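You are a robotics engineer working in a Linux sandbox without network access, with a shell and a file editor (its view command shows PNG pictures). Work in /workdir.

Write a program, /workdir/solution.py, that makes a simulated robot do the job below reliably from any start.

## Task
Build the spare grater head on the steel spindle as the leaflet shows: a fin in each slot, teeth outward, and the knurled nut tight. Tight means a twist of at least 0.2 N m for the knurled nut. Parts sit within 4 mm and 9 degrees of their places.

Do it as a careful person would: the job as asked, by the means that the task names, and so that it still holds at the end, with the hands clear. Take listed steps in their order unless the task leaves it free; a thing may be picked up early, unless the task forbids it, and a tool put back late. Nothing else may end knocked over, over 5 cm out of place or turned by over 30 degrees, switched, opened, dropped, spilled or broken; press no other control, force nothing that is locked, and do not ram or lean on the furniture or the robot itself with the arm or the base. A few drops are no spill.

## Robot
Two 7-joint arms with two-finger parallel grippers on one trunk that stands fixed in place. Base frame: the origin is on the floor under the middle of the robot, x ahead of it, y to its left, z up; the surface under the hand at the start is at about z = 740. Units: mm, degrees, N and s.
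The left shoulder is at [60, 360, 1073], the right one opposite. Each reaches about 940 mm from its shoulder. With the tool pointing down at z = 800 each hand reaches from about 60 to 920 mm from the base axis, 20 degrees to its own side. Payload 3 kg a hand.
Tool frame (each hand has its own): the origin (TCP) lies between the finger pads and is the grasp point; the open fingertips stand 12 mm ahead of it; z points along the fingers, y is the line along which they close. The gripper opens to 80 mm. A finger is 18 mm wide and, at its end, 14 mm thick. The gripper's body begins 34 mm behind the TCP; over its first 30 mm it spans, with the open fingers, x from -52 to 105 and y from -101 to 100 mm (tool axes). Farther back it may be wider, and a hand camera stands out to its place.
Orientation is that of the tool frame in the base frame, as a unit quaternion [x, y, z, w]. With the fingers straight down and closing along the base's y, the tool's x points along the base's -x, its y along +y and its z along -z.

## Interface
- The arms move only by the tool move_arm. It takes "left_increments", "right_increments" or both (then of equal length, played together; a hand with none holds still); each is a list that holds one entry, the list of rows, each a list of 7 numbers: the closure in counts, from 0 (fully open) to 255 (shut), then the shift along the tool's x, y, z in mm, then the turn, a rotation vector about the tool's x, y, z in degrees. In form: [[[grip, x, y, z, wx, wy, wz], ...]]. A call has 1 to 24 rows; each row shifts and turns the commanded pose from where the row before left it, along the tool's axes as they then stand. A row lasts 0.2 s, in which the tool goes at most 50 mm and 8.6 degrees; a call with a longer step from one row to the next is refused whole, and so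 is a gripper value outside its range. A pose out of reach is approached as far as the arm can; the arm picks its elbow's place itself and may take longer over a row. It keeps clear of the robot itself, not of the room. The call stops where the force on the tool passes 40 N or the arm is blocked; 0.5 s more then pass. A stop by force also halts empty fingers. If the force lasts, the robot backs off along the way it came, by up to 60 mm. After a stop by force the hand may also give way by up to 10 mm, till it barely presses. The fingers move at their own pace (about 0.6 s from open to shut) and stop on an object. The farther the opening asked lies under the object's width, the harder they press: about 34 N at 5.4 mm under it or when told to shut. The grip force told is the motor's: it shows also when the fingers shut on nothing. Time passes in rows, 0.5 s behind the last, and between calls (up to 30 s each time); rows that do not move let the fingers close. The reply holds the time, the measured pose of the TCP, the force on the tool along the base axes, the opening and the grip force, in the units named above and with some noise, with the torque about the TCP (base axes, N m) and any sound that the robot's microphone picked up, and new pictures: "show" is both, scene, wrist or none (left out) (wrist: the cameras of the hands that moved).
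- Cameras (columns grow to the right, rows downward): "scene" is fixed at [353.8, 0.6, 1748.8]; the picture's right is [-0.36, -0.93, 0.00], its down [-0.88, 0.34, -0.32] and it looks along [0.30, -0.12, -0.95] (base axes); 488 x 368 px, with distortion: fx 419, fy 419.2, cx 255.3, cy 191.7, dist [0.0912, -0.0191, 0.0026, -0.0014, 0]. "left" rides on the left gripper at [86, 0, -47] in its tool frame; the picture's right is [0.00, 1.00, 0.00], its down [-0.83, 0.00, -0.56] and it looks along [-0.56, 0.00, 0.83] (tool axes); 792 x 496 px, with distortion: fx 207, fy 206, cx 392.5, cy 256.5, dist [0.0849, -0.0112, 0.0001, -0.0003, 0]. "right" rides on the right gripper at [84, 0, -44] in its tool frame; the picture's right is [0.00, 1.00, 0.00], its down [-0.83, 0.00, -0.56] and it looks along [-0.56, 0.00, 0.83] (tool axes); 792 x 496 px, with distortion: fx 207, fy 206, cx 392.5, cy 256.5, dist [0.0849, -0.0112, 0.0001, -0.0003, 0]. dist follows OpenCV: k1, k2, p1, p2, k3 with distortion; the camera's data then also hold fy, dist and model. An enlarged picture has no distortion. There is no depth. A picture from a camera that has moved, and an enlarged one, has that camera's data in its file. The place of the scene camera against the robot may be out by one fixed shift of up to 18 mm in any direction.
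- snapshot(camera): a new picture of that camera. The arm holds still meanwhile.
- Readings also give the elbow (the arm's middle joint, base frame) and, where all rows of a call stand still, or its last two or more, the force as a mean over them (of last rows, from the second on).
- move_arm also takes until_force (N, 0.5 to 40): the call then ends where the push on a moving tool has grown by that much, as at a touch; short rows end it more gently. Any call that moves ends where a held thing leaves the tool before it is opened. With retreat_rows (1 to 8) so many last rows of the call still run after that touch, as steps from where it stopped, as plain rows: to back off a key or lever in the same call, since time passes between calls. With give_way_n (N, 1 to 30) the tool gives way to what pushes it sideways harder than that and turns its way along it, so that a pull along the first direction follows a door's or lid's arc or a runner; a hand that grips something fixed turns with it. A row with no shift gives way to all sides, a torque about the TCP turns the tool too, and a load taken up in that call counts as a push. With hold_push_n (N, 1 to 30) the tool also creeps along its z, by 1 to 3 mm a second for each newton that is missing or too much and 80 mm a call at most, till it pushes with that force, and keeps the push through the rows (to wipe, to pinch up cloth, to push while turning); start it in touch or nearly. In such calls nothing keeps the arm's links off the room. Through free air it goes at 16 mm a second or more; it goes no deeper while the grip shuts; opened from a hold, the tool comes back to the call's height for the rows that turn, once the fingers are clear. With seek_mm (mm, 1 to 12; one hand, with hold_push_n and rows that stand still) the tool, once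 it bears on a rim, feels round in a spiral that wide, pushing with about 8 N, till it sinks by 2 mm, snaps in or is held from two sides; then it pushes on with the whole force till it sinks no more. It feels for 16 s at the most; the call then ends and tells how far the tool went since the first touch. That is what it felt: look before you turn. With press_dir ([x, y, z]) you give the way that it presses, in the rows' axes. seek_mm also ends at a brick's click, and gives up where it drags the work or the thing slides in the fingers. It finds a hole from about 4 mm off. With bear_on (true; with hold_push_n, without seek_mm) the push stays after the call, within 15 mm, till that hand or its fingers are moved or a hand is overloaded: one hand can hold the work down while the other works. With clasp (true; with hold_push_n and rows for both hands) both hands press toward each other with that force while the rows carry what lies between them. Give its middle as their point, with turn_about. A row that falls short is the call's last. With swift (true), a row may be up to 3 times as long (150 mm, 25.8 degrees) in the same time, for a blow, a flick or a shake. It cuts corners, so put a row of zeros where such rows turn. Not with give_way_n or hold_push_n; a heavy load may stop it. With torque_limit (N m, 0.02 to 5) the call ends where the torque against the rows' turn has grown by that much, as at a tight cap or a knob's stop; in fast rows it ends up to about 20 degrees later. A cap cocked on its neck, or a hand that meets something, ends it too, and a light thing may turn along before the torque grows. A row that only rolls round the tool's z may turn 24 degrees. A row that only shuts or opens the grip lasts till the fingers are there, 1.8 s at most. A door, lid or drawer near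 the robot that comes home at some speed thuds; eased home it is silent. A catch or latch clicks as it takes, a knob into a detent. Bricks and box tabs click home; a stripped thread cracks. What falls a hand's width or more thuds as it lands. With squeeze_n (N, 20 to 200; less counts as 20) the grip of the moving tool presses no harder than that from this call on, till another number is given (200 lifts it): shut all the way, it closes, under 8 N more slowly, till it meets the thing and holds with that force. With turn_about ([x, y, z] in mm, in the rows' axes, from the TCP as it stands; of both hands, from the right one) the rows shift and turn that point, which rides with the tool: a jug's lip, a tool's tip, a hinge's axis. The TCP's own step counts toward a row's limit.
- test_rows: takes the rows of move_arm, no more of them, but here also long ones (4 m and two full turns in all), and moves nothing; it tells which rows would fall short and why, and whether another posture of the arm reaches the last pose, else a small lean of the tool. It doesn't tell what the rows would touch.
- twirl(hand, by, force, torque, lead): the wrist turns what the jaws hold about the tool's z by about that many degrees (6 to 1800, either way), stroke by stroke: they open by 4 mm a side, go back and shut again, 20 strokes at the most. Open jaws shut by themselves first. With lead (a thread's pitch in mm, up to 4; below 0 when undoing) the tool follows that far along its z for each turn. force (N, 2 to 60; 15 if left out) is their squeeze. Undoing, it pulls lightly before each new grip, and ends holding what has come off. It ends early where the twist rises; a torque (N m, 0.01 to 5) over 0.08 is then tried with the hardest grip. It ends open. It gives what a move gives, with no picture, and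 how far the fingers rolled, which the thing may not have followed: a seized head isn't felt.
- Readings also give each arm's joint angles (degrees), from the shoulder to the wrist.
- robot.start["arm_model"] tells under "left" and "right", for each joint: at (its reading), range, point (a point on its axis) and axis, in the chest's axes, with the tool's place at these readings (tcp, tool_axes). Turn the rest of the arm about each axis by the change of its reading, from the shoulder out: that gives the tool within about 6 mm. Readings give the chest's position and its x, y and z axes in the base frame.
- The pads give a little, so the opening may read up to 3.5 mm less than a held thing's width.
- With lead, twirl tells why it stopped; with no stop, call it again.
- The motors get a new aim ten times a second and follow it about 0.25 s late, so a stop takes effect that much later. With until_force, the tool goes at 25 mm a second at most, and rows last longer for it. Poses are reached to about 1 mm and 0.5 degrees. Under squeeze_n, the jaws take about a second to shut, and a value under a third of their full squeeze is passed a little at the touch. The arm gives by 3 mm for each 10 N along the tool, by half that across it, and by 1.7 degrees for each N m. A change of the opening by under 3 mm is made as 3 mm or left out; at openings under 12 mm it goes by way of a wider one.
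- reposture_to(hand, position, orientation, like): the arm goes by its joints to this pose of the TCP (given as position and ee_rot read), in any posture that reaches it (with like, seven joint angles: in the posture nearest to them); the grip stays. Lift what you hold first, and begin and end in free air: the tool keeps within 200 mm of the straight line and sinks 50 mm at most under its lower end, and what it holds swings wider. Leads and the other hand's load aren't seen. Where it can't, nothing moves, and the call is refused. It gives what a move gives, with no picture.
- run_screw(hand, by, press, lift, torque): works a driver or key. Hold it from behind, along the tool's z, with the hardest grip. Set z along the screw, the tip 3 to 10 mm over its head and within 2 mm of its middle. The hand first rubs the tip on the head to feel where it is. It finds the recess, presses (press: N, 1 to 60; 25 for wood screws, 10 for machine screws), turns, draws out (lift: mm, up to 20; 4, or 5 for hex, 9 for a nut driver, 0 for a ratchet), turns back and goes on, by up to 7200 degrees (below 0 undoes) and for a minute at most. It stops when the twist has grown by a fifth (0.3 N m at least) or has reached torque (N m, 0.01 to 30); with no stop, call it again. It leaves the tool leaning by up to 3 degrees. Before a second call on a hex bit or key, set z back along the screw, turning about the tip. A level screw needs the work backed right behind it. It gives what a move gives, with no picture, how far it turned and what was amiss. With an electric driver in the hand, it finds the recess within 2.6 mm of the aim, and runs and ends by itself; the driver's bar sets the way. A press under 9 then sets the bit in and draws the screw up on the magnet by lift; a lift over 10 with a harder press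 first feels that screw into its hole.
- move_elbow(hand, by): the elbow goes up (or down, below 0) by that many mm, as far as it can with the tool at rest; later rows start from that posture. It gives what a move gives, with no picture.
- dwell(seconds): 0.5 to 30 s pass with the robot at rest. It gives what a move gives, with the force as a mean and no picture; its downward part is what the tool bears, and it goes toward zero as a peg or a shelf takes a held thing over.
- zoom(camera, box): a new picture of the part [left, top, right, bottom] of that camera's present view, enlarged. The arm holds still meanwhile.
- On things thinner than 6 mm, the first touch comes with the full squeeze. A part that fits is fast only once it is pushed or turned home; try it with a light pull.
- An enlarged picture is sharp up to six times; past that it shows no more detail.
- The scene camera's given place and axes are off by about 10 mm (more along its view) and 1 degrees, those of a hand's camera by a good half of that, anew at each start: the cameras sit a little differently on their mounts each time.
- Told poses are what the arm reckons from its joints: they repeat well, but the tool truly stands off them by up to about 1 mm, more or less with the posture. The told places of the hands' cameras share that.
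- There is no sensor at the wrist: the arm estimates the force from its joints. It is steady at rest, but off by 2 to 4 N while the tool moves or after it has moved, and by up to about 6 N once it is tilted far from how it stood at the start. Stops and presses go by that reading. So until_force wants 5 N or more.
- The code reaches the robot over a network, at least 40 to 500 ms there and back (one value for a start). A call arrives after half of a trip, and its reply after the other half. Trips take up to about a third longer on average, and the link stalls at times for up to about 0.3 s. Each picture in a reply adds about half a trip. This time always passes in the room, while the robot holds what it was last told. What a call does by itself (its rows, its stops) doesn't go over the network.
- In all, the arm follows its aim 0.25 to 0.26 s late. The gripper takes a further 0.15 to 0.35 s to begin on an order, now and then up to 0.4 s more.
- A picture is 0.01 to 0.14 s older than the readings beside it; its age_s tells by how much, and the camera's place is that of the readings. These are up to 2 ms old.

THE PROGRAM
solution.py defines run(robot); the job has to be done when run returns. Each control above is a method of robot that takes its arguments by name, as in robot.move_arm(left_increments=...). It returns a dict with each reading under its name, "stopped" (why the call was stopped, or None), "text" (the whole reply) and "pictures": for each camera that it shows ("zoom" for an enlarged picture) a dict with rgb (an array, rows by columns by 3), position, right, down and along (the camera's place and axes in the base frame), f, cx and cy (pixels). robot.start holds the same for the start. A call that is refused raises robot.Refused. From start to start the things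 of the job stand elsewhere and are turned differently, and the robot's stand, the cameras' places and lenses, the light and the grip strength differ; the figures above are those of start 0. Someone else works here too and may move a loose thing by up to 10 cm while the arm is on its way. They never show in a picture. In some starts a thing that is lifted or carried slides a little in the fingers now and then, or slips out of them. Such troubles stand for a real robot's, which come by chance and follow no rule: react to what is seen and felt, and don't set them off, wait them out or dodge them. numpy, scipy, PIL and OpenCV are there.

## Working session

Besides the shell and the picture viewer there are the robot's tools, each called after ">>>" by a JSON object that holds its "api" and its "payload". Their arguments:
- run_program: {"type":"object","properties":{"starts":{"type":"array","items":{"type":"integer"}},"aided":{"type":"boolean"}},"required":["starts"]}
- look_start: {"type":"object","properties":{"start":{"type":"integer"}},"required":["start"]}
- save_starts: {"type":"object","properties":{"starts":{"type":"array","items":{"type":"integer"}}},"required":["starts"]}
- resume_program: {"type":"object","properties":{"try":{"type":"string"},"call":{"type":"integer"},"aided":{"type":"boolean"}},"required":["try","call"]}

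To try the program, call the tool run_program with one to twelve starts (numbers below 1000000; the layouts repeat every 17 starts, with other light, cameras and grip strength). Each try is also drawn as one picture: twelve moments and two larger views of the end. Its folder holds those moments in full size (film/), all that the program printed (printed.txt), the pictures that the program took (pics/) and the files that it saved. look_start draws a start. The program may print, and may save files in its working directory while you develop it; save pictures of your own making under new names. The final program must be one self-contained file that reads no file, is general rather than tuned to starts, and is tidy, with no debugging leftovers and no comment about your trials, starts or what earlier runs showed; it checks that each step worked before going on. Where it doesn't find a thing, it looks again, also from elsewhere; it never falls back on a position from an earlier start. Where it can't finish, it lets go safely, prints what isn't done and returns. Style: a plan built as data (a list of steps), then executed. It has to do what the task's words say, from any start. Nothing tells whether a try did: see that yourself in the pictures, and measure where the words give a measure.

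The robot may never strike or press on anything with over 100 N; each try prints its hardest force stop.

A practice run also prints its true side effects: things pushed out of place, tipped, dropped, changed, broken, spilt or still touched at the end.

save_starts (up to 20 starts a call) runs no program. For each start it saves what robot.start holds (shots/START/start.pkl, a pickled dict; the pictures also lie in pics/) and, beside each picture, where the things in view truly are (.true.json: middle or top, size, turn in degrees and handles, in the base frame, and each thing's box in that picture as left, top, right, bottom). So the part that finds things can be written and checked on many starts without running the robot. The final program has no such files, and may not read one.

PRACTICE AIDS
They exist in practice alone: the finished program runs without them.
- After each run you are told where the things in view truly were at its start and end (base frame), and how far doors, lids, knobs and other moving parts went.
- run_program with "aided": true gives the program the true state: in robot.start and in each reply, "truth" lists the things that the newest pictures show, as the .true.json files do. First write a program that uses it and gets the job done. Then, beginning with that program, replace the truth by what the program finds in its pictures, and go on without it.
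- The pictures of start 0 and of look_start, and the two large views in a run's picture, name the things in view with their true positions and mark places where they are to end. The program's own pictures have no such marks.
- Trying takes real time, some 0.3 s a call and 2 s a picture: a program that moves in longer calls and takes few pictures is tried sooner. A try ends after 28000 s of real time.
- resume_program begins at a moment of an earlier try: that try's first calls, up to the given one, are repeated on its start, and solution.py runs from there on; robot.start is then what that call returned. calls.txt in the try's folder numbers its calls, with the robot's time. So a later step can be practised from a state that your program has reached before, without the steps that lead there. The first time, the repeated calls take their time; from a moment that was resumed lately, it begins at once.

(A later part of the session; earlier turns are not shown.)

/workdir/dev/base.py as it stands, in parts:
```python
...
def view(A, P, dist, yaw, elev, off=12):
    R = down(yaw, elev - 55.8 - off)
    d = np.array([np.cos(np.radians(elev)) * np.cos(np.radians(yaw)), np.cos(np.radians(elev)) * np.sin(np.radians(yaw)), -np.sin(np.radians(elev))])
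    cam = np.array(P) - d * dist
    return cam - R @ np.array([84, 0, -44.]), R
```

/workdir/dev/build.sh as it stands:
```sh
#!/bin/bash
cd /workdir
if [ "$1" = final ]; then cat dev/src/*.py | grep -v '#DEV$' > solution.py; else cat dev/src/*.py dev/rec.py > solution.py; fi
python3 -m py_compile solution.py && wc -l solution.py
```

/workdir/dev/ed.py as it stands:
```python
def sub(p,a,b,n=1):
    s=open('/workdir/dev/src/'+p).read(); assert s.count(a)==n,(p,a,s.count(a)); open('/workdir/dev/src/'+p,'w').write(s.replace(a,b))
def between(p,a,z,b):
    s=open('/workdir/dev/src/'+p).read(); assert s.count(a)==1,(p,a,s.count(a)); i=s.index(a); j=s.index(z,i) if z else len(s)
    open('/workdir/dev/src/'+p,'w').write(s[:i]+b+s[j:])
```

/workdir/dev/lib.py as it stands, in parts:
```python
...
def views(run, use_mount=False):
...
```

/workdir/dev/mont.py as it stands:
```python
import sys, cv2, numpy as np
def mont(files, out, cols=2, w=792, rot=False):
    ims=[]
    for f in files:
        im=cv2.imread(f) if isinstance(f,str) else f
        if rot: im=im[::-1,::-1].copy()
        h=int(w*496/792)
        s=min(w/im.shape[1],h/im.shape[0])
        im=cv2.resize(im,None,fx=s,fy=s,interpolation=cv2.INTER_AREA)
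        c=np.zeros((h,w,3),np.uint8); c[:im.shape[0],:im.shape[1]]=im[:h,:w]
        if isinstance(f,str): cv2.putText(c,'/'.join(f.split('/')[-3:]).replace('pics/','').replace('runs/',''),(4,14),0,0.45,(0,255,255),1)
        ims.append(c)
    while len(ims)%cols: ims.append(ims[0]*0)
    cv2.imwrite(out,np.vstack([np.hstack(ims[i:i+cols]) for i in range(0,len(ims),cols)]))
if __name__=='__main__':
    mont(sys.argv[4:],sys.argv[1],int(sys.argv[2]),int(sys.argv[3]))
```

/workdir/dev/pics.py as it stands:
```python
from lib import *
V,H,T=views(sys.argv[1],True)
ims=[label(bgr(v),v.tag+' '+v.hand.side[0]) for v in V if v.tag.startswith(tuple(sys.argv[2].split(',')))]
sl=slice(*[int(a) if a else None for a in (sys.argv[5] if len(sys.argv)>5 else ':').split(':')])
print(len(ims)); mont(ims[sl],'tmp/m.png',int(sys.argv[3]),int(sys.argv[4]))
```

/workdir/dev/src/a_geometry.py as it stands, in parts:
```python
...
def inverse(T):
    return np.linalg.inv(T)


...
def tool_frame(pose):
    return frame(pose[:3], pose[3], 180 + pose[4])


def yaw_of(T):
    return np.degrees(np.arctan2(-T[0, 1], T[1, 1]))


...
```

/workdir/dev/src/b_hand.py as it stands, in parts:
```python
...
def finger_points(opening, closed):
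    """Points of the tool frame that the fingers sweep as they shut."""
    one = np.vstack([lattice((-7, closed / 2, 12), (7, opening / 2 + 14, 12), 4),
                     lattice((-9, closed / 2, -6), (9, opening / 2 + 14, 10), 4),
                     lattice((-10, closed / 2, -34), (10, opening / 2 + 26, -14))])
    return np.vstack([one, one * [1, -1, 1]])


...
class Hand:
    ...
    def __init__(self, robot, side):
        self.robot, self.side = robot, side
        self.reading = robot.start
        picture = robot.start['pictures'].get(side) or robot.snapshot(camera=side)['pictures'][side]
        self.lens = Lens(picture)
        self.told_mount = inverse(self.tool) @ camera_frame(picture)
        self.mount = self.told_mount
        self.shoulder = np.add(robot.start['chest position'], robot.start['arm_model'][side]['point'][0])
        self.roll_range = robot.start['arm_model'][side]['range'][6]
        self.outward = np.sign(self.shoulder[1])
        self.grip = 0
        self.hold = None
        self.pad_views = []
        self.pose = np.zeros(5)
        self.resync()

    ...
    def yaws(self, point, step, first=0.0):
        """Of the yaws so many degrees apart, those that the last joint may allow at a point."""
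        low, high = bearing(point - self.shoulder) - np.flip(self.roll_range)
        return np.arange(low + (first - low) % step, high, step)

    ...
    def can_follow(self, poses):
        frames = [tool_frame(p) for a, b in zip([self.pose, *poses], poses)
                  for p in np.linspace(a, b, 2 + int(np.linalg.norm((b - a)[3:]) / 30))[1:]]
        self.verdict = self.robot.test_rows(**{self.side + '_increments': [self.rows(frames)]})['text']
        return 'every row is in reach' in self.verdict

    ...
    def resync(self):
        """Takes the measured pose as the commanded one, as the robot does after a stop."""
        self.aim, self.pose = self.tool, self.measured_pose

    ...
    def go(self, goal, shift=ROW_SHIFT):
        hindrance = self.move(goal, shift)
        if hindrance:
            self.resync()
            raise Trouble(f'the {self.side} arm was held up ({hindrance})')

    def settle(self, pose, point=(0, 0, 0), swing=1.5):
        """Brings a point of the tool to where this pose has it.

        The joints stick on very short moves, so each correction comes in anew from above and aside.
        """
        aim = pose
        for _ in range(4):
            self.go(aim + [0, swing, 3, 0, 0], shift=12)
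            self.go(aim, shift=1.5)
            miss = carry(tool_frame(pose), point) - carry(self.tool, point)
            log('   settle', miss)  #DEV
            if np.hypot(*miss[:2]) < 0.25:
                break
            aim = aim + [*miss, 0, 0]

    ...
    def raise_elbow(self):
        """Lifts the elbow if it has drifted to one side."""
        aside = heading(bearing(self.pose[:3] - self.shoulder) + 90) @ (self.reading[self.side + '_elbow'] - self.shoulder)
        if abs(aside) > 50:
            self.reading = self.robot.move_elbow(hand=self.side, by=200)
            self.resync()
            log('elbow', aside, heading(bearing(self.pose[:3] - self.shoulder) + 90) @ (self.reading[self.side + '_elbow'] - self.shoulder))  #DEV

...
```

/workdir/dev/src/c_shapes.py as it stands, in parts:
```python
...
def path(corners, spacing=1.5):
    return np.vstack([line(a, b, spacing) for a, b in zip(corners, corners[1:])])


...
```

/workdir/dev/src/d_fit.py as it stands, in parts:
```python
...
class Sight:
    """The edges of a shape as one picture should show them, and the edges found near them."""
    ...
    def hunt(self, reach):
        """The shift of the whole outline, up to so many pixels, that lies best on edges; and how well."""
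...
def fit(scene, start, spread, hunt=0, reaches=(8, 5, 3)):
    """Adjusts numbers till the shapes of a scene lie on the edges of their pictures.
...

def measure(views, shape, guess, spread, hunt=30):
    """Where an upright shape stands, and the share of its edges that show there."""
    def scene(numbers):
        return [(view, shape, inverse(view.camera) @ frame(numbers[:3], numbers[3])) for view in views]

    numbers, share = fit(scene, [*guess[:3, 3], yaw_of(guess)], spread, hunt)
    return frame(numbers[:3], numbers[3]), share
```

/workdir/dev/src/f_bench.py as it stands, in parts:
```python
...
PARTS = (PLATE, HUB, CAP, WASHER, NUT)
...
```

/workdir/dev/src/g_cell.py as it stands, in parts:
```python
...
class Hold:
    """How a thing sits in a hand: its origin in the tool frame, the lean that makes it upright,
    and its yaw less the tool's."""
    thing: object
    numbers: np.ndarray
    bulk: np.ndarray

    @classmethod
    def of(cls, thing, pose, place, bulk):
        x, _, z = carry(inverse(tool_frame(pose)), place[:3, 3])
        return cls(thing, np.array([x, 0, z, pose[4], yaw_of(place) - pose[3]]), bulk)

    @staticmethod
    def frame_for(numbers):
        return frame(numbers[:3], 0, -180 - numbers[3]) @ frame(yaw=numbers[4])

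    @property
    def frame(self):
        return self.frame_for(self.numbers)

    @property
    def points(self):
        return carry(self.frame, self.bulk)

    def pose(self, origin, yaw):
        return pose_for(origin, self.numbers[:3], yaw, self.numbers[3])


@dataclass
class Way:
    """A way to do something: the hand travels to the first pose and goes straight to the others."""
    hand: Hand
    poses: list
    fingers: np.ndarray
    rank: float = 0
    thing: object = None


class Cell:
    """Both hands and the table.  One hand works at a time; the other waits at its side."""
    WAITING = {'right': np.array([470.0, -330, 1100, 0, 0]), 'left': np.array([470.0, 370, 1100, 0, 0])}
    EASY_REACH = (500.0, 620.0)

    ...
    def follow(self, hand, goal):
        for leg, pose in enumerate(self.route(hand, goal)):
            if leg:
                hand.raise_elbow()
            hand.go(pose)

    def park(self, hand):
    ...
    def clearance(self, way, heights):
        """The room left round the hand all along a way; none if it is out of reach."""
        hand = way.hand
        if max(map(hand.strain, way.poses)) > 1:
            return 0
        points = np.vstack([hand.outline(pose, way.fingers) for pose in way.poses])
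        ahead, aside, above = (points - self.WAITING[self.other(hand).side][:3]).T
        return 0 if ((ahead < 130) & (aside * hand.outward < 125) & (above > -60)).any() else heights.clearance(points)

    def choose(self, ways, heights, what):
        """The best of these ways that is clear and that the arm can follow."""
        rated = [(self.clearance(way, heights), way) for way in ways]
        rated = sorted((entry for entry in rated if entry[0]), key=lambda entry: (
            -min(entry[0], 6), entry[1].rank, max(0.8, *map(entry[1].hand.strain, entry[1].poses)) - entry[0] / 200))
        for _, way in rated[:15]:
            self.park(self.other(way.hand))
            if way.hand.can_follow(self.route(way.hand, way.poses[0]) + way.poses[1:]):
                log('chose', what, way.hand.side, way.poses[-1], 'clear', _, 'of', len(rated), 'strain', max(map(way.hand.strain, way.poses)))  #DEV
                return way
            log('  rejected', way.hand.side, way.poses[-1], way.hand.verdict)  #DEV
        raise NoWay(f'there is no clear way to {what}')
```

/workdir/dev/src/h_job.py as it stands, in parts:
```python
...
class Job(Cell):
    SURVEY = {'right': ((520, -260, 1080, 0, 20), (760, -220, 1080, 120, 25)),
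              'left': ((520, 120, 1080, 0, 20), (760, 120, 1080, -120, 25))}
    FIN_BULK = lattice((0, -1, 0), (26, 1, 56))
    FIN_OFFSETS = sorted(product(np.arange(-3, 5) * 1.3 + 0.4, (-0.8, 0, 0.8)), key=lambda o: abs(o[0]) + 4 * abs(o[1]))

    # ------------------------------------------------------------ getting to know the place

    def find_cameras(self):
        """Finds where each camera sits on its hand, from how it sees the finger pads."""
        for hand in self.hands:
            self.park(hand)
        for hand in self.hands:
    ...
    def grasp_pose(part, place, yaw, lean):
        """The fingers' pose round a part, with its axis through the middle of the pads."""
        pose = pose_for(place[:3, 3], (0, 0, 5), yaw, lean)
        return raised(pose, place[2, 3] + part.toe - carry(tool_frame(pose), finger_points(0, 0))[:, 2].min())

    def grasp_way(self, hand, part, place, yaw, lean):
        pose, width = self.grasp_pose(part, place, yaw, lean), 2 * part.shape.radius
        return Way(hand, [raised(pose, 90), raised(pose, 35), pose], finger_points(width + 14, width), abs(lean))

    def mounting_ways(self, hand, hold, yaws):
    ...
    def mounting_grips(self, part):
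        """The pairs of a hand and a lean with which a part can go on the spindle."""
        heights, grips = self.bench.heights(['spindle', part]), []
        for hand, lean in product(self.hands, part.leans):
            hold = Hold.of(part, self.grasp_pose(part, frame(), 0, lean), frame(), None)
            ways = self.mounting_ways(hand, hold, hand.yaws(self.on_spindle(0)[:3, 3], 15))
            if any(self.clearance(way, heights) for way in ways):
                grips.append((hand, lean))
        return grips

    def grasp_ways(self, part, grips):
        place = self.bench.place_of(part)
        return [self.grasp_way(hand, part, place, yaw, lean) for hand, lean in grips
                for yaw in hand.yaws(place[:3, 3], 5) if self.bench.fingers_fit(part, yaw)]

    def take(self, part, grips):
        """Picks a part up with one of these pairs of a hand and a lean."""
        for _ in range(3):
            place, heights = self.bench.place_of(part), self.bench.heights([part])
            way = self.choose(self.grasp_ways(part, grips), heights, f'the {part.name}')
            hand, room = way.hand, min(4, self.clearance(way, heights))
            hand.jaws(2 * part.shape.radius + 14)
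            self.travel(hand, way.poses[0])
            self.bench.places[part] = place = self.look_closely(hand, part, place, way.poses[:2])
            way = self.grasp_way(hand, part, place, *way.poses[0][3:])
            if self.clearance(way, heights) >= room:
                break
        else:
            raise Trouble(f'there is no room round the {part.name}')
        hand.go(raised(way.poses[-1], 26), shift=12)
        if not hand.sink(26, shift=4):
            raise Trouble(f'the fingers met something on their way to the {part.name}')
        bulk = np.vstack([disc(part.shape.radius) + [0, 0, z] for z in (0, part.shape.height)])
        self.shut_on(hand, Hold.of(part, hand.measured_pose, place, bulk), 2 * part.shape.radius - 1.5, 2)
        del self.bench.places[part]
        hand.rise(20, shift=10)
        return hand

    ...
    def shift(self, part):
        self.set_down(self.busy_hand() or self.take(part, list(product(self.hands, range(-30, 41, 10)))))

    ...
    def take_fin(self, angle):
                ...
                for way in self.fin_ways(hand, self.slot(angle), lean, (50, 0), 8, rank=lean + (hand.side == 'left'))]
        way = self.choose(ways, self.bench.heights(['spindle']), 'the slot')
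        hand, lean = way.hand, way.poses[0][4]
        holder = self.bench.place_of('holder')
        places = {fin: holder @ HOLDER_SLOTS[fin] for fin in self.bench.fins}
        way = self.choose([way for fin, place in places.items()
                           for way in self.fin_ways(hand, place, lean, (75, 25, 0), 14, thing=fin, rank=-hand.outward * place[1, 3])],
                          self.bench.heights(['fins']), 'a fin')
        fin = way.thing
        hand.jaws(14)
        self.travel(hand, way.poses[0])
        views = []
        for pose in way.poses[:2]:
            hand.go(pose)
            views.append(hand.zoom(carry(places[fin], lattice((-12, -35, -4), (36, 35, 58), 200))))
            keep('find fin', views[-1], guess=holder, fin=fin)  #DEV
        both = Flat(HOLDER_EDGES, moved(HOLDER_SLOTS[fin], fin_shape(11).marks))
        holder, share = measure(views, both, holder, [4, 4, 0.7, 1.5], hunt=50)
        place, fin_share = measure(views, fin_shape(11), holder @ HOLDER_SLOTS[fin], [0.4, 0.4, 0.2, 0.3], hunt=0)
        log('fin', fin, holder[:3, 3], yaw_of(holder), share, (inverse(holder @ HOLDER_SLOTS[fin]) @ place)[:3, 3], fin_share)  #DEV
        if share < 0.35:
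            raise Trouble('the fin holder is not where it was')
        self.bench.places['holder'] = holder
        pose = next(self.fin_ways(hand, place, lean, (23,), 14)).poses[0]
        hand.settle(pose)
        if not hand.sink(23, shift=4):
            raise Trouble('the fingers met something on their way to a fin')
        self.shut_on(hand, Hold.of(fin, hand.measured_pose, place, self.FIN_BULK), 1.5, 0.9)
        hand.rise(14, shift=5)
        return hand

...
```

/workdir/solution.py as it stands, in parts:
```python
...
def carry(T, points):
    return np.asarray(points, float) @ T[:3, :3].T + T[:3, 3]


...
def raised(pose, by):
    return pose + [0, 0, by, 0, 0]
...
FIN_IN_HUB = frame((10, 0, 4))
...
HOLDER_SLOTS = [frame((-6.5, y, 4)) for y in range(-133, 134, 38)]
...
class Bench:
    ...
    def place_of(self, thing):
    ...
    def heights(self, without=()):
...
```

View /workdir/tmp/m.png

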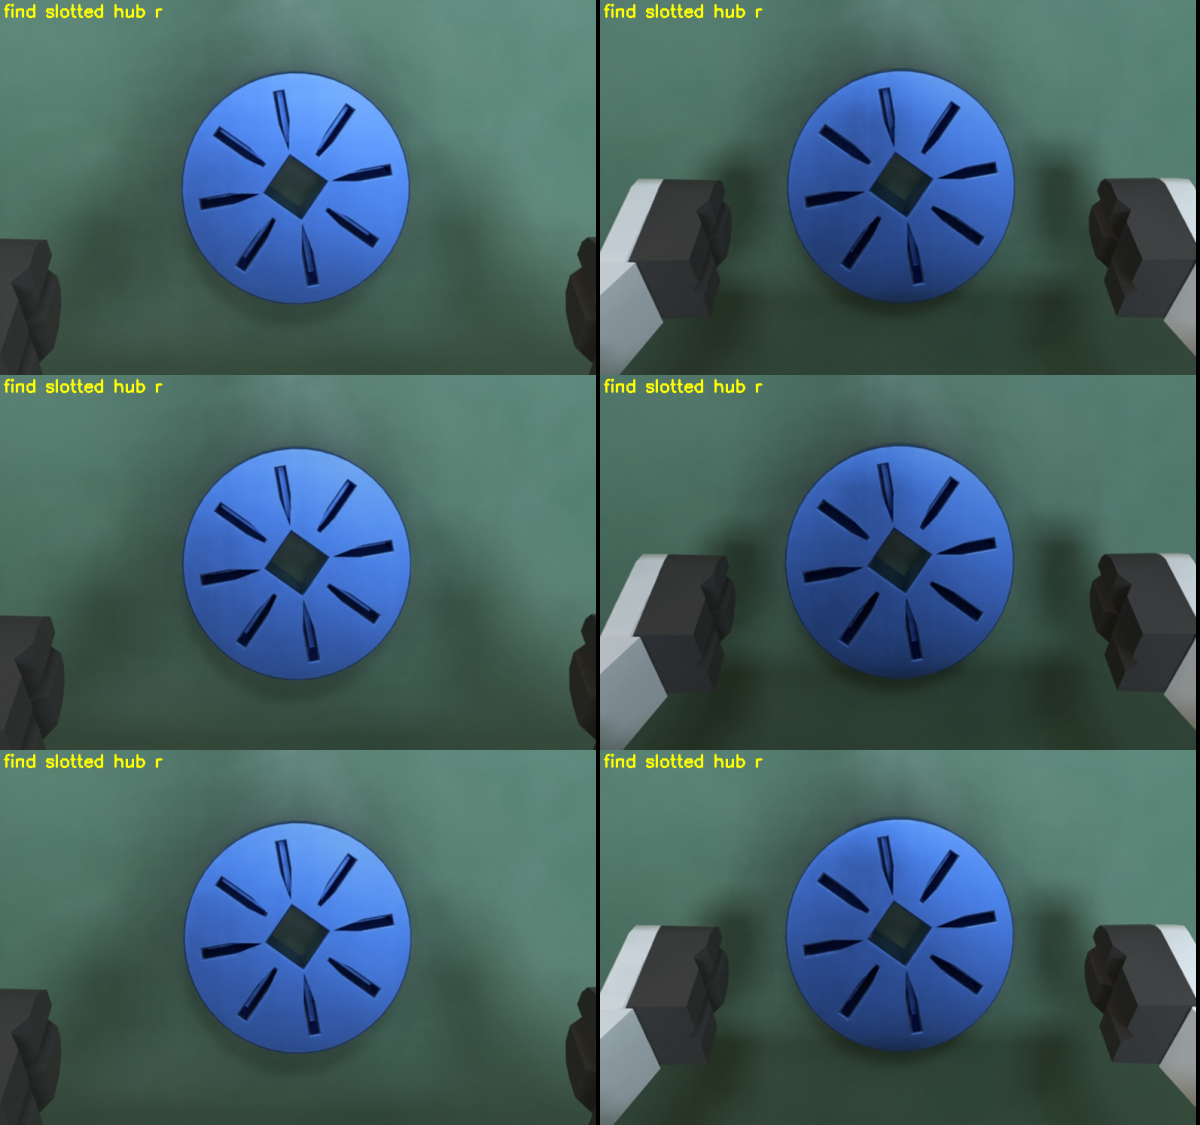

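```bash
cd /workdir; sed -n '/== put on the red washer/,$p' runs/022_start16/log.txt | cut -c1-330 | head -14; echo; sed -n '/== put a fin in the slot at 45/,$p' runs/022_start3/log.txt | cut -c1-300 | head -8; grep -h "^chose the s" runs/022_start3/log.txt; cat dev/t10.py dev/t13.py
```

```text
== put on the red washer
  rejected left [761.18  94.3  766.53 160.    10.  ] left hand would fall short: row 7, 8, 9, 10 (row 7: joint 7 at its end (1 is at the shoulder); short by 34.0 mm and 18.0 degrees; another posture of the arm reaches the last pose)
  rejected left [761.21  94.37 766.53 155.    10.  ] left hand would fall short: row 7, 8, 9, 10 (row 7: joint 7 at its end (1 is at the shoulder); short by 25.0 mm and 12.0 degrees; another posture of the arm reaches the last pose)
  rejected left [761.25  94.43 766.53 150.    10.  ] left hand would fall short: row 7, 8, 9, 10 (row 7: joint 7 at its end (1 is at the shoulder); short by 16.0 mm and 8.0 degrees; another posture of the arm reaches the last pose)
  rejected left [761.29  94.5  766.53 145.    10.  ] left hand would fall short: row 7, 8, 9, 10 (row 7: joint 7 at its end (1 is at the shoulder); short by 8.0 mm and 4.0 degrees; another posture of the arm reaches the last pose)
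  rejected left [761.33  94.56 766.53 140.    10.  ] left hand would fall short: row 8, 9, 10 (row 8: joint 7 at its end (1 is at the shoulder); short by 78.0 mm and 0.0 degrees; another posture of the arm reaches the last pose)
  rejected left [761.16  94.22 766.53 165.    10.  ] left hand would fall short: row 7, 8, 9, 10 (row 7: joint 7 at its end (1 is at the shoulder); short by 41.0 mm and 23.0 degrees; another posture of the arm reaches the last pose)
chose the red washer left [762.67  93.44 766.53 -40.    10.  ] clear 16 of 51 strain 0.98
at left [762.67  93.44 856.53 -40.    10.  ] [20.9, 60.6, 1.2, 53.5, -4.0, 75.4, -17.1] 716.40
found red washer [759.49  92.89 760.01] -0.61 0.98
shut 19.40 31.80 [ 1.44  0.    7.85  9.83 39.42] [760.4  89.8 767.3] 723.50
  rejected left [782.75 -43.1  899.86 150.     9.83] left hand would fall short: row 11, 12, 13, 14, 15 (row 11: joint 7 at its end (1 is at the shoulder); short by 6.0 mm and 15.0 degrees; another posture of the arm reaches the last pose)
  rejected left [782.47 -43.76 899.86 165.     9.83] left hand would fall short: row 10, 11, 12, 13, 14, 15 (row 10: joint 7 at its end (1 is at the shoulder); short by 2.0 mm and 7.0 degrees; another posture of the arm reaches the last pose)
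  rejected left [783.19 -42.53 899.86 135.     9.83] left hand would fall short: row 9, 10, 11, 12 (row 9: joint 7 at its end (1 is at the shoulder); short by 173.0 mm and 1.0 degrees; another posture of the arm reaches the last pose)

== put a fin in the slot at 45 degrees
TROUBLE put a fin in the slot at 45 degrees: there is no clear way to the slot.
recover right [ 734.8  -124.6   884.8    90.4     0.16] 7.90 False
recover left [ 469.3   369.7  1099.4     0.23   -0.34] 8.60 False
at left [ 509.74  148.19 1080.      0.     20.  ] [7.4, 2.4, 15.1, 112.1, 7.1, 84.5, 20.2] 413.70
at left [ 749.74  148.19 1080.   -120.     25.  ] [9.3, 31.3, 18.7, 77.0, -35.8, 74.5, -84.6] 420.20
at right [ 509.74 -231.81 1080.      0.     20.  ] [10.9, -2.2, 3.0, 117.3, 4.7, 84.4, 12.5] 433.20
at right [ 749.74 -191.81 1080.    120.     25.  ] [11.9, 26.9, 9.8, 83.0, -31.6, 69.3, -88.4] 439.80
chose the spindle right [732.68 -93.43 826.18 135.    38.06] clear 16 of 7 strain 0.88
chose the slotted hub right [ 717.2  -341.03  757.27  105.     38.  ] clear 6 of 21 strain 0.82
chose the spindle right [733.44 -93.31 838.87 121.19  38.31] clear 16 of 1 strain 0.93
chose the slot right [765.68 -93.13 858.18 180.02   0.  ] clear 16 of 4 strain 0.93
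chose the slot left [733.87 -62.19 858.62 -90.12   0.  ] clear 16 of 5 strain 0.99
chose the slot right [703.15 -96.3  858.59   0.12   0.  ] clear 16 of 6 strain 0.85
chose the slot right [ 734.01 -125.71  858.25   90.39    0.  ] clear 16 of 4 strain 0.87
from lib import *
import time
LL=[]; S.log=lambda *a:LL.append(a[2][:3])
cal=pickle.load(open('tmp/cal2.pkl','rb')); ims=[]; B={}
names={'steel spindle':'stand','fin holder':'holder','washer rest':'rest','drain disc':'drain disc','brass back plate':PLATE,'slotted hub':HUB,'nose cap':CAP,'fibre washer':WASHER,'knurled nut':NUT}
for st in (0,1,2,3,4,5,6,7,8,10,11,12):
    V,H,T=views(f'runs/013_start{st}'); t=time.time()
    for side,h in H.items(): h.mount=frame([0,0,.4])@h.told_mount@nudge(cal[st,side][:6])
    b=Bench(); b.read([v for v in V if v.tag=='survey']); o=f'{st:2d}'
    for n,k in names.items():
        o+=' | %s %4.1f'%(n.split()[-1][:3],np.hypot(*(b.places[k][:2,3]-T[n]['centre'][:2])) if n in T and k in b.places else -1)
    print(o[:3],o.replace(' | ',' ')[3:],LL[-9:]); B[st]=(b.clutter,{getattr(k,'name',k):v for k,v in b.places.items()})
    Hh=b.heights().widened[...,0]
    im=cv2.applyColorMap(np.uint8(np.clip(np.sqrt((Hh-740.5)/300),0,1)*255),cv2.COLORMAP_TURBO)
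    ims.append(np.ascontiguousarray(im[::-1,::-1][40:360,:500]))
mont(ims,'tmp/m.png',4,480); pickle.dump(B,open('tmp/bench.pkl','wb'))
from lib import *
S.log=lambda *a:None
B=pickle.load(open('tmp/bench.pkl','rb'))
class R:
    def __init__(s,st): s.start=pickle.load(open(f'shots/{st}/start.pkl','rb'))
for st,(cl,pl) in B.items():
    j=Job(R(st)); b=j.bench; b.clutter=cl; P={p.name:p for p in PARTS}; b.places={P.get(k,k):v for k,v in pl.items()}
    o=f'{st:2d}'
    def best(part,grips):
        H=b.heights([part]); r=[(j.clearance(j.grasp_way(h,part,b.places[part],y,l),H),-abs(l),h.side[0],round(y),l) for h,l in grips for y in h.yaws(b.places[part][:3,3],5) if b.fingers_fit(part,y)]
        m=max(r,key=lambda e:(min(e[0],6),e[1],e[0])) if r else (0,)*5
        return '%2d %s%d/%d n%d'%(m[0],*m[2:],sum(e[0]>0 for e in r)) if m[0] else '--'
    anyg=list(product(j.hands,range(-30,41,10)))
    early={p:best(p,anyg) for p in (HUB,CAP,NUT)}
    for part in PARTS:
        if part is CAP: b.filled=[1]; b.fins=[]
        r=best(part,j.mounting_grips(part))
        o+=' | '+r
        if r=='--' or int(r[:2])<6: o+=' [any %s; early %s]'%(best(part,anyg),early.get(part))
        b.mounted.append(part); del b.places[part]
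    print(o)
```

```bash
cd /workdir; cat dev/x_head.py; sed -n '/== put on the red washer/,$p' runs/022_start16/log.txt | cut -c1-200 | sed -n '15,22p'; awk '{print}' runs/022_start16/calls.txt | tail -32 | cut -c1-110 | head -24; python3 - <<'E'
import pickle
s=pickle.load(open('/workdir/shots/16/start.pkl','rb')) if __import__('os').path.exists('/workdir/shots/16/start.pkl') else pickle.load(open('/workdir/shots/0/start.pkl','rb'))
import numpy as np
np.set_printoptions(precision=1,suppress=True,linewidth=150)
for side in ('left','right'):
    m=s['arm_model'][side]
    for k in m: print(side,k,np.array(m[k]).tolist())
E
```

```text
class Resumed:
    def __init__(s, r, st):
        s.r = r; base = pickle.load(open(f'/workdir/shots/{st}/start.pkl', 'rb'))
        s.start = {**base, **{k: v for k, v in r.start.items() if k != 'pictures'}, 'pictures': {}}
    def __getattr__(s, k): return getattr(s.r, k)
def resumed_job(robot, st, run):
    job = Job(Resumed(robot, st))
    for r in pickle.load(open(f'/workdir/runs/{run}/rec.pkl', 'rb')):
        job.hands[r['side'] == 'left'].mount = r['mount']
    return job
def true_fins(robot, cam):
    return [t for t in robot.snapshot(camera=cam)['truth'] if t['name'] == 'toothed fin']
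def nearest_fin(robot, hand, p):
    t = min(true_fins(robot, hand.side), key=lambda t: np.linalg.norm(np.subtract(t['centre'], p)))
    return t['centre'], t['yaw'], t['tilt'], t['foot_top_z']
TROUBLE put on the red washer: there is no clear way to the spindle.
recover right [ 470.3  -330.2  1099.9    -0.23   -0.34] 51.00 False
recover left [760.8   90.5  787.6  -40.02   9.83] 19.40 True
  rejected left [782.75 -43.1  899.86 150.     9.83] left hand would fall short: row 11, 12, 13, 14, 15 (row 11: joint 7 at its end (1 is at the shoulder); short by 6.0 mm and 15.0 degrees; another po
  rejected left [782.47 -43.76 899.86 165.     9.83] left hand would fall short: row 10, 11, 12, 13, 14, 15 (row 10: joint 7 at its end (1 is at the shoulder); short by 2.0 mm and 7.0 degrees; another
  rejected left [783.19 -42.53 899.86 135.     9.83] left hand would fall short: row 9, 10, 11, 12 (row 9: joint 7 at its end (1 is at the shoulder); short by 173.0 mm and 1.0 degrees; another posture
TROUBLE put on the red washer: there is no clear way to the spindle.
recover right [ 470.3  -330.2  1099.9    -0.23   -0.34] 51.00 False
561 708.2 s test_rows
562 708.4 s test_rows
563 708.6 s test_rows
564 708.8 s test_rows
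565 709.0 s test_rows
566 709.2 s test_rows
567 709.4 s test_rows
568 710.7 s move_arm
569 712.6 s move_arm
570 714.8 s move_arm
571 716.4 s move_arm
572 717.2 s move_arm
573 717.4 s zoom
574 718.7 s move_arm
575 718.9 s zoom
576 720.2 s move_arm
577 722.2 s move_arm
578 723.5 s move_arm
579 724.7 s move_arm
580 725.0 s test_rows
581 725.2 s test_rows
582 725.4 s test_rows
583 725.6 s snapshot
584 725.9 s snapshot
left at [15.9, -5.95, 5.61, 114.52, 0.6, 71.38, 21.29]
left range [[-164.0, 164.0], [-99.0, 99.0], [-164.0, 164.0], [6.0, 174.0], [-164.0, 164.0], [-33.0, 179.0], [-209.0, 119.0]]
left point [[60.0, 360.0, 0.0], [60.0, 360.0, 0.0], [28.5, 369.0, 314.3], [104.8, 338.8, 322.8], [468.2, 196.4, 278.5], [468.2, 196.4, 278.5], [550.2, 164.4, 171.5]]
left axis [[0.0, 0.0, -1.0], [0.2739, 0.9618, 0.0], [0.0996, -0.0284, -0.9946], [0.3661, 0.9305, 0.0101], [-0.8831, 0.344, 0.319], [0.363, 0.9318, 0.0001], [-0.0003, 0.0, 1.0]]
left slides [False, False, False, False, False, False, False]
left tcp [550.2, 164.4, 71.5]
left tool_axes [[-1.0, -0.0001, -0.0003], [-0.0001, 1.0, 0.0], [0.0003, 0.0, -1.0]]
right at [5.88, 0.92, 4.17, 105.68, -0.09, 73.42, 10.13]
right range [[-164.0, 164.0], [-99.0, 99.0], [-164.0, 164.0], [6.0, 174.0], [-164.0, 164.0], [-33.0, 179.0], [-209.0, 119.0]]
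right point [[60.0, -360.0, 0.0], [60.0, -360.0, 0.0], [65.0, -359.5, 316.0], [146.3, -345.1, 314.6], [531.8, -276.7, 284.0], [531.8, -276.7, 284.0], [618.4, -261.3, 177.0]]
right axis [[0.0, 0.0, 1.0], [-0.1025, 0.9947, 0.0], [0.016, 0.0016, 0.9999], [-0.1746, 0.9846, 0.0012], [0.9436, 0.1676, -0.2856], [-0.175, 0.9846, -0.0003], [-0.0003, -0.0004, -1.0]]
right slides [False, False, False, False, False, False, False]
right tcp [618.4, -261.4, 77.0]
right tool_axes [[-1.0, 0.0009, 0.0003], [0.0008, 1.0, -0.0004], [-0.0003, -0.0004, -1.0]]
```

```bash
cd /workdir/dev; python3 - <<'E'
from ed import *
sub('b_hand.py',"""        self.roll_range = robot.start['arm_model'][side]['range'][6]
        self.outward = np.sign(self.shoulder[1])
""","""        self.outward = np.sign(self.shoulder[1])
        self.roll_range = np.sort(-self.outward * np.array(robot.start['arm_model'][side]['range'][6]))
""")
sub('b_hand.py',"""        frames = [tool_frame(p) for a, b in zip([self.pose, *poses], poses)
                  for p in np.linspace(a, b, 2 + int(np.linalg.norm((b - a)[3:]) / 30))[1:]]
""","""        turns = np.linalg.norm(np.diff([self.pose, *poses], axis=0)[:, 3:], axis=1)
        step = max(30, turns.sum() / (self.MOST_ROWS - len(poses)))
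        frames = [tool_frame(p) for a, b, turn in zip([self.pose, *poses], poses, turns)
                  for p in np.linspace(a, b, 2 + int(turn / step))[1:]]
""")
sub('b_hand.py',"""            self.reading = self.robot.move_elbow(hand=self.side, by=200)
            self.resync()
""","""            self.reading = self.robot.move_elbow(hand=self.side, by=200)
""")
sub('g_cell.py',"""                hand.raise_elbow()
""","""                hand.raise_elbow()
                hand.resync()
""")
between('d_fit.py','def measure(',None,'''def measure(views, shape, guess, spread, hunt=30):
    """Where an upright shape stands, and the share of its edges that show there.

    The arm is a little off its told place in each picture; the last picture counts as the true one.
    """
    def scene(numbers):
        slack = [*numbers[4:].reshape(-1, 3), 0]
        return [(view, shape, inverse(view.camera) @ frame(numbers[:3] + astray, numbers[3])) for view, astray in zip(views, slack)]

    more = 3 * (len(views) - 1)
    numbers, share = fit(scene, [*guess[:3, 3], yaw_of(guess)] + [0] * more, spread + [0.2] * more, hunt)
    return frame(numbers[:3], numbers[3]), share


''')
E
cd ..; cat > dev/t18.py <<'E'
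from lib import *
import itertools
names={'brass plate':'brass back plate','slotted hub':'slotted hub','nose cap':'nose cap','red washer':'fibre washer','knurled nut':'knurled nut'}
class J:
    pass
for run in sorted(glob.glob('runs/022_*')):
    V,H,T=views(run,True); o=run[9:]
    for part in PARTS:
        vs=[v for v in V if v.tag=='find '+part.name]
        for i in range(0,len(vs),2):
            views_=vs[i:i+2]; place=views_[0].rec['guess']
            place,_=measure(views_,part.shape,place,[8,8,2,0.01],hunt=90)
            if part.keyed:
                place = max((place @ frame(yaw=turn) for turn in range(0, 90, 2)), key=lambda turned: sum(Sight(view, part.shape, inverse(view.camera) @ turned).hunt(2)[1] for view in views_))
            place,share=measure(views_,part.shape,place,[2,2,1,2],hunt=0)
            t=[t for t in views_[1].rec['truth'] if t['name']==names[part.name]]
            o+=' | %s %.2f %s'%(part.name.split()[1],share,np.round(place[:2,3]-t[0]['centre'][:2],1) if t else '')
    print(o)
E
export OMP_NUM_THREADS=1; python3 dev/t18.py
```

```text
start12 | plate 0.95 [0.6 1.3] | hub 0.94 [-0.5 -0.4] | hub 0.92 [-0.1 -0.6] | cap 0.94 [ 1.  -0.8] | washer 1.00 [-0.3  0.6] | nut 0.84 [ 0.1 -0.8] | nut 0.60 [ 0.4 -0.8] | nut 0.83 [-0.5 -2.3]
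start13 | plate 1.00 [-0.9  1.4] | hub 0.84 [ 0.5 -1. ] | hub 0.86 [-0.  -0.3] | hub 0.86 [ 0.4 -0.6] | cap 0.94 [-0.1  1.1] | washer 0.97 [-0.8  0.3] | nut 0.69 [-0.1  0.9]
start14 | plate 1.00 [-1.  -0.8] | hub 0.01 [53.6  1.3] | hub 0.91 [ 0.1 -0.1] | cap 0.95 [-0.7  0.4] | washer 0.98 [-1.  -0.4] | nut 0.88 [ 0.4 -0.3]
start15 | plate 1.00 [-0.3 -2.1] | hub 0.89 [-0.5  1.3] | cap 0.91 [-0.2  0.8] | washer 0.96 [-1.5  0.2] | washer 0.97 [-1.3  0.1] | nut 0.77 [-0.9  0.2]
start16 | plate 0.87 [0.4 2.1] | hub 0.91 [ 0.8 -0.5] | cap 0.92 [ 0.5 -0.9] | washer 0.98 [-0.2 -0.3]
start3 | plate 1.00 [-2.4  1.6] | plate 1.00 [-2.5  1.6] | hub 0.97 [-0.2  2.8]
```

```bash
cd /workdir/dev; python3 - <<'E'
from ed import *
sub('h_job.py',"""    def grasp_way(self, hand, part, place, yaw, lean):
        pose, width = self.grasp_pose(part, place, yaw, lean), 2 * part.shape.radius
        return Way(hand, [raised(pose, 90), raised(pose, 35), pose], finger_points(width + 14, width), abs(lean))
""","""    def grasp_way(self, hand, part, place, yaw, lean, strain=0.0):
        pose, width = self.grasp_pose(part, place, yaw, lean), 2 * part.shape.radius
        rank = abs(lean) + 400 * max(0, strain - 0.93, hand.strain(pose) - 0.93)
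        return Way(hand, [raised(pose, 90), raised(pose, 35), pose], finger_points(width + 14, width), rank)
""")
sub('h_job.py','''        """The pairs of a hand and a lean with which a part can go on the spindle."""''','''        """The hands and leans with which a part can go on the spindle, and the strain that it takes."""''')
sub('h_job.py',"""            if any(self.clearance(way, heights) for way in ways):
                grips.append((hand, lean))
        return grips
""","""            strains = [way.strain for way in ways if self.clearance(way, heights)]
            if strains:
                grips.append((hand, lean, min(strains)))
        return grips
""")
sub('h_job.py',"""        return [self.grasp_way(hand, part, place, yaw, lean) for hand, lean in grips
""","""        return [self.grasp_way(hand, part, place, yaw, lean, strain) for hand, lean, strain in grips
""")
sub('h_job.py','''"""Picks a part up with one of these pairs of a hand and a lean."""''','''"""Picks a part up with one of these grips."""''')
sub('h_job.py',"list(product(self.hands, range(-30, 41, 10)))","list(product(self.hands, range(-30, 41, 10), [0]))")
sub('h_job.py',"""        hand.go(raised(way.poses[-1], 26), shift=12)
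""","""        hand.settle(raised(way.poses[-1], 26), within=0.8)
""")
sub('b_hand.py',"def settle(self, pose, point=(0, 0, 0), swing=1.5):","def settle(self, pose, point=(0, 0, 0), swing=1.5, within=0.25):")
sub('b_hand.py',"if np.hypot(*miss[:2]) < 0.25:","if np.hypot(*miss[:2]) < within:")
sub('g_cell.py',"""    thing: object = None

""","""    thing: object = None

    @cached_property
    def strain(self):
        return max(map(self.hand.strain, self.poses))

""")
sub('g_cell.py',"if max(map(hand.strain, way.poses)) > 1:","if way.strain > 1:")
sub('g_cell.py',"""        rated = sorted((entry for entry in rated if entry[0]), key=lambda entry: (
            -min(entry[0], 6), entry[1].rank, max(0.8, *map(entry[1].hand.strain, entry[1].poses)) - entry[0] / 200))
""","""        rated = sorted((entry for entry in rated if entry[0]),
                       key=lambda entry: (-min(entry[0], 6), entry[1].rank, max(0.8, entry[1].strain) - entry[0] / 200))
""")
sub('g_cell.py',"'strain', max(map(way.hand.strain, way.poses)))","'strain', way.strain)")
between('h_job.py','    @staticmethod\n    def fin_ways','        fin = way.thing\n','''    @staticmethod
    def fin_ways(hand, place, grip, lifts, opening, **more):
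        """The fingers on a fin's outer top.  A grip is the tool's yaw less the fin's, and its lean."""
        turn, lean = grip
        point = carry(place, (21.5, 0, 41 + lean / 2))
        for yaw in hand.yaws(point, 360, yaw_of(place) + turn):
            yield Way(hand, [np.r_[point + [0, 0, lift], yaw, lean] for lift in lifts], finger_points(opening, 0), **more)

    def slot(self, angle):
        return self.bench.hub @ frame(yaw=angle) @ FIN_IN_HUB

    def take_fin(self, angle):
        ways = [way for hand in self.hands for rank, grip in enumerate(self.FIN_GRIPS)
                for way in self.fin_ways(hand, self.slot(angle), grip, (50, 0), 8, rank=rank + (hand.side == 'left') / 2, thing=grip)]
        way = self.choose(ways, self.bench.heights(['spindle']), 'the slot')
        hand, grip = way.hand, way.thing
        holder = self.bench.place_of('holder')
        places = {fin: holder @ HOLDER_SLOTS[fin] for fin in self.bench.fins}
        way = self.choose([way for fin, place in places.items()
                           for way in self.fin_ways(hand, place, grip, (75, 25, 0), 14, thing=fin, rank=-hand.outward * place[1, 3])],
                          self.bench.heights(['fins']), 'a fin')
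''')
sub('h_job.py',"self.fin_ways(hand, place, lean, (23,), 14)","self.fin_ways(hand, place, grip, (23,), 14)")
sub('h_job.py',"    FIN_OFFSETS =","    FIN_GRIPS = ((180, 0), (180, 3), (0, 0), (180, 6), (180, 9))\n    FIN_OFFSETS =")
E
cd ..; sed -i 's/FIN_GRIPS = ((180, 0), (180, 3), (0, 0),/FIN_GRIPS = ((0, 0), (180, 0), (180, 3),/' dev/src/h_job.py; dev/build.sh; sed -i 's/FIN_GRIPS = ((0, 0), (180, 0), (180, 3),/FIN_GRIPS = ((180, 0), (180, 3), (0, 0),/' dev/src/h_job.py; grep -n "FIN_GRIPS =" solution.py dev/src/h_job.py
```

```text
1387 solution.py
solution.py:944:    FIN_GRIPS = ((0, 0), (180, 0), (180, 3), (180, 6), (180, 9))
dev/src/h_job.py:17:    FIN_GRIPS = ((180, 0), (180, 3), (0, 0), (180, 6), (180, 9))
```

>>> {"api": "run_program", "payload": {"starts": [3,16], "aided": true}}

```text
start 3: the program ran to its end; ended at 333 s after 236 calls; force stops 0; side effects: none; picture: runs/023_start3/film.png
truly, at the start (base frame, mm): brass back plate middle [803.0, 87.0, 760.0], turned 1.0 degrees; slotted hub middle [719.0, -345.0, 747.0], turned 164.0 degrees; toothed fin middle [587.0, 144.0, 772.0], turned -175.0 degrees; toothed fin middle [591.0, 106.0, 772.0], turned -175.0 degrees; toothed fin middle [594.0, 68.0, 772.0], turned -175.0 degrees; toothed fin middle [597.0, 30.0, 772.0], turned -175.0 degrees; toothed fin middle [600.0, -7.0, 772.0], turned -175.0 degrees; toothed fin middle [603.0, -45.0, 772.0], turned -175.0 degrees; toothed fin middle [606.0, -83.0, 772.0], turned -175.0 degrees; toothed fin middle [609.0, -121.0, 772.0], turned -175.0 degrees; nose cap middle [761.0, -260.0, 749.0], turned 164.0 degrees; fibre washer middle [728.0, 85.0, 759.0], turned 1.0 degrees; knurled nut middle [529.0, -141.0, 750.0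], turned -130.0 degrees; perforated sleeve middle [645.0, 235.0, 769.0], turned 0.0 degrees; steel cup middle [605.0, 345.0, 757.0], turned 0.0 degrees; fin holder middle [605.0, 12.0, 747.0], turned -85.0 degrees
truly, at the end (base frame, mm): brass back plate middle [735.0, -95.0, 810.0], turned -18.0 degrees; slotted hub middle [735.0, -95.0, 819.0], turned -180.0 degrees; toothed fin middle [587.0, 144.0, 772.0], turned -175.0 degrees; toothed fin middle [591.0, 106.0, 772.0], turned -175.0 degrees; toothed fin middle [594.0, 68.0, 772.0], turned -175.0 degrees; toothed fin middle [597.0, 30.0, 772.0], turned -175.0 degrees; toothed fin middle [600.0, -7.0, 772.0], turned -175.0 degrees; toothed fin middle [603.0, -45.0, 772.0], turned -175.0 degrees; toothed fin middle [606.0, -83.0, 772.0], turned -175.0 degrees; toothed fin middle [609.0, -121.0, 772.0], turned -175.0 degrees; nose cap middle [761.0, -260.0, 749.0], turned 164.0 degrees; fibre washer middle [728.0, 85.0, 759.0], turned 1.0 degrees; knurled nut middle [529.0, -141.0, 750.0], turned -130.0 degrees; steel spindle middle [735.0, -95.0, 825.0], turned -90.0 degrees; fin holder middle [605.0, 12.0, 747.0], turned -85.0 degrees; washer rest middle [768.0, 86.0, 749.0], turned -89.0 degrees
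Could not put a fin in the slot at 0 degrees: the fin holder is not where it was.
Could not put a fin in the slot at 0 degrees: the fin holder is not where it was.
Could not put a fin in the slot at 0 degrees: the fin holder is not where it was.
Not done: put a fin in the slot at 0 degrees; put a fin in the slot at 90 degrees; put a fin in the slot at 180 degrees; put a fin in the slot at 270 degrees; put a fin in the slot at 45 degrees; put a fin in the slot at 135 degrees; put a fin in the slot at 225 degrees; put a fin in the slot at 315 degrees; put on the nose cap; put on the red washer; screw the knurled nut tight; take the hands away

start 16: the program ran to its end; ended at 251 s after 169 calls; force stops 2, the hardest at 44 N; side effects: none; picture: runs/023_start16/film.png
truly, at the start (base frame, mm): brass back plate middle [831.0, 70.0, 760.0], turned -18.0 degrees; slotted hub middle [767.0, -222.0, 747.0], turned 175.0 degrees; toothed fin middle [658.0, 53.0, 772.0], turned 174.0 degrees; toothed fin middle [654.0, 15.0, 772.0], turned 174.0 degrees; toothed fin middle [650.0, -22.0, 772.0], turned 174.0 degrees; toothed fin middle [646.0, -60.0, 772.0], turned 174.0 degrees; toothed fin middle [642.0, -98.0, 772.0], turned 174.0 degrees; toothed fin middle [637.0, -136.0, 772.0], turned 174.0 degrees; toothed fin middle [633.0, -173.0, 772.0], turned 174.0 degrees; toothed fin middle [629.0, -211.0, 772.0], turned 174.0 degrees; nose cap middle [822.0, -146.0, 749.0], turned 66.0 degrees; fibre washer middle [760.0, 93.0, 759.0], turned -18.0 degrees; knurled nut middle [562.0, -97.0, 750.0], turned 38.0 degrees; perforated sleeve middle [695.0, 285.0, 769.0], turned 0.0 degrees; steel spindle middle [785.0, -45.0, 825.0], turned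 -90.0 degrees; fin holder middle [650.0, -80.0, 747.0], turned -96.0 degrees
truly, at the end (base frame, mm): brass back plate middle [831.0, 70.0, 760.0], turned -18.0 degrees; slotted hub middle [767.0, -222.0, 747.0], turned 175.0 degrees; toothed fin middle [658.0, 53.0, 772.0], turned 174.0 degrees; toothed fin middle [654.0, 15.0, 772.0], turned 174.0 degrees; toothed fin middle [650.0, -22.0, 772.0], turned 174.0 degrees; toothed fin middle [646.0, -60.0, 772.0], turned 174.0 degrees; toothed fin middle [642.0, -98.0, 772.0], turned 174.0 degrees; toothed fin middle [637.0, -136.0, 772.0], turned 174.0 degrees; toothed fin middle [633.0, -173.0, 772.0], turned 174.0 degrees; toothed fin middle [629.0, -211.0, 772.0], turned 174.0 degrees; nose cap middle [822.0, -146.0, 749.0], turned 66.0 degrees; fibre washer middle [760.0, 93.0, 759.0], turned -18.0 degrees; knurled nut middle [562.0, -97.0, 750.0], turned 38.0 degrees; washer rest middle [798.0, 81.0, 749.0], turned -108.0 degrees; steel spindle middle [785.0, -45.0, 825.0], turned -90.0 degrees; drain disc middle [825.0, 240.0, 755.0], turned 0.0 degrees
Could not put on the brass plate: the left arm was held up (stopped in row 2 (left hand): the force on the tool passed its limit at 44 N (the readings are from after the stop); the commanded pose is now the measured one).
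Could not put on the brass plate: the fingers met something on their way to the brass plate.
Could not put on the brass plate: the left arm was held up (stopped in row 2 (left hand): the force on the tool passed its limit at 40 N (the readings are from after the stop); the commanded pose is now the measured one).
Not done: put on the brass plate; put on the slotted hub; put a fin in the slot at 0 degrees; put a fin in the slot at 90 degrees; put a fin in the slot at 180 degrees; put a fin in the slot at 270 degrees; put a fin in the slot at 45 degrees; put a fin in the slot at 135 degrees; put a fin in the slot at 225 degrees; put a fin in the slot at 315 degrees; put on the nose cap; put on the red washer; screw the knurled nut tight; take the hands away
```

```bash
cd /workdir; sed -n '/== put on the brass/,$p' runs/023_start16/log.txt | cut -c1-260 | grep -v "^  peaks\|^survey" | head -12; grep -E "^fin|^chose a fin" runs/023_start3/log.txt; python3 dev/pics.py runs/023_start3 "find fin" 2 600 0:2; cp tmp/m.png tmp/a.png;  python3 dev/pics.py runs/023_start16 "find brass,recover" 2 600 0:4; python3 -c "
import cv2,numpy as np
a=cv2.imread('tmp/a.png');b=cv2.imread('tmp/m.png');cv2.imwrite('tmp/m.png',np.vstack([a,b]))"
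```

```text
== put on the brass plate
chose the brass plate left [ 843.11   68.95  765.77 -160.     38.  ] clear 6 of 13 strain 0.96
at left [ 843.11   68.95  855.77 -160.     38.  ] [17.6, 59.5, 8.2, 65.9, -56.8, 37.4, -98.3] 117.00
!! call 81 stopped in row 2 (left hand): the force on the tool passed its limit at 44 N (the readings are from after the stop); the commanded pose is now the measured one {} 001, 1.0]] / stops so far: 1, the hardest at 44 N / stopped in row 2 (left hand): the 
TROUBLE put on the brass plate: the left arm was held up (stopped in row 2 (left hand): the force on the tool passed its limit at 44 N (the readings are from after the stop); the commanded pose is now the measured one).
recover right [ 470.9  -330.3  1100.      0.23    0.46] 79.50 False
recover left [ 843.6    68.7   821.9  -159.81   37.81] 71.90 False
at left [ 509.74  148.19 1080.      0.     20.  ] [20.7, 2.6, 1.6, 111.7, 7.4, 84.8, 20.5] 130.20
at left [ 749.74  148.19 1080.   -120.     25.  ] [17.7, 30.1, 7.1, 77.3, -29.8, 72.4, -87.1] 136.20
at right [ 509.74 -231.81 1080.      0.     20.  ] [8.0, -2.3, 6.0, 117.3, 4.7, 84.4, 12.6] 147.90
at right [ 749.74 -191.81 1080.    120.     25.  ] [9.9, 27.1, 12.4, 82.8, -32.6, 69.9, -87.7] 153.90
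chose the brass plate left [ 835.33   64.46  766.07 -150.     38.  ] clear 10 of 15 strain 0.97
chose a fin right [ 596.31 -121.72  785.    184.      0.  ] clear 6 of 8 strain 0.81
fin 7 [595.31  12.99 740.5 ] -175.18 0.13 [-0.63 -0.09 -0.1 ] 0.23
chose a fin right [ 596.31 -123.72  784.93  184.      0.  ] clear 6 of 8 strain 0.81
fin 7 [594.91  12.82 739.52] -175.13 0.16 [-0.3  -0.11  0.01] 0.18
chose a fin right [ 596.31 -121.72  784.93  184.      0.  ] clear 6 of 8 strain 0.81
fin 7 [595.16  12.96 739.78] -175.15 0.13 [-0.44 -0.01 -0.05] 0.26
6
8
```

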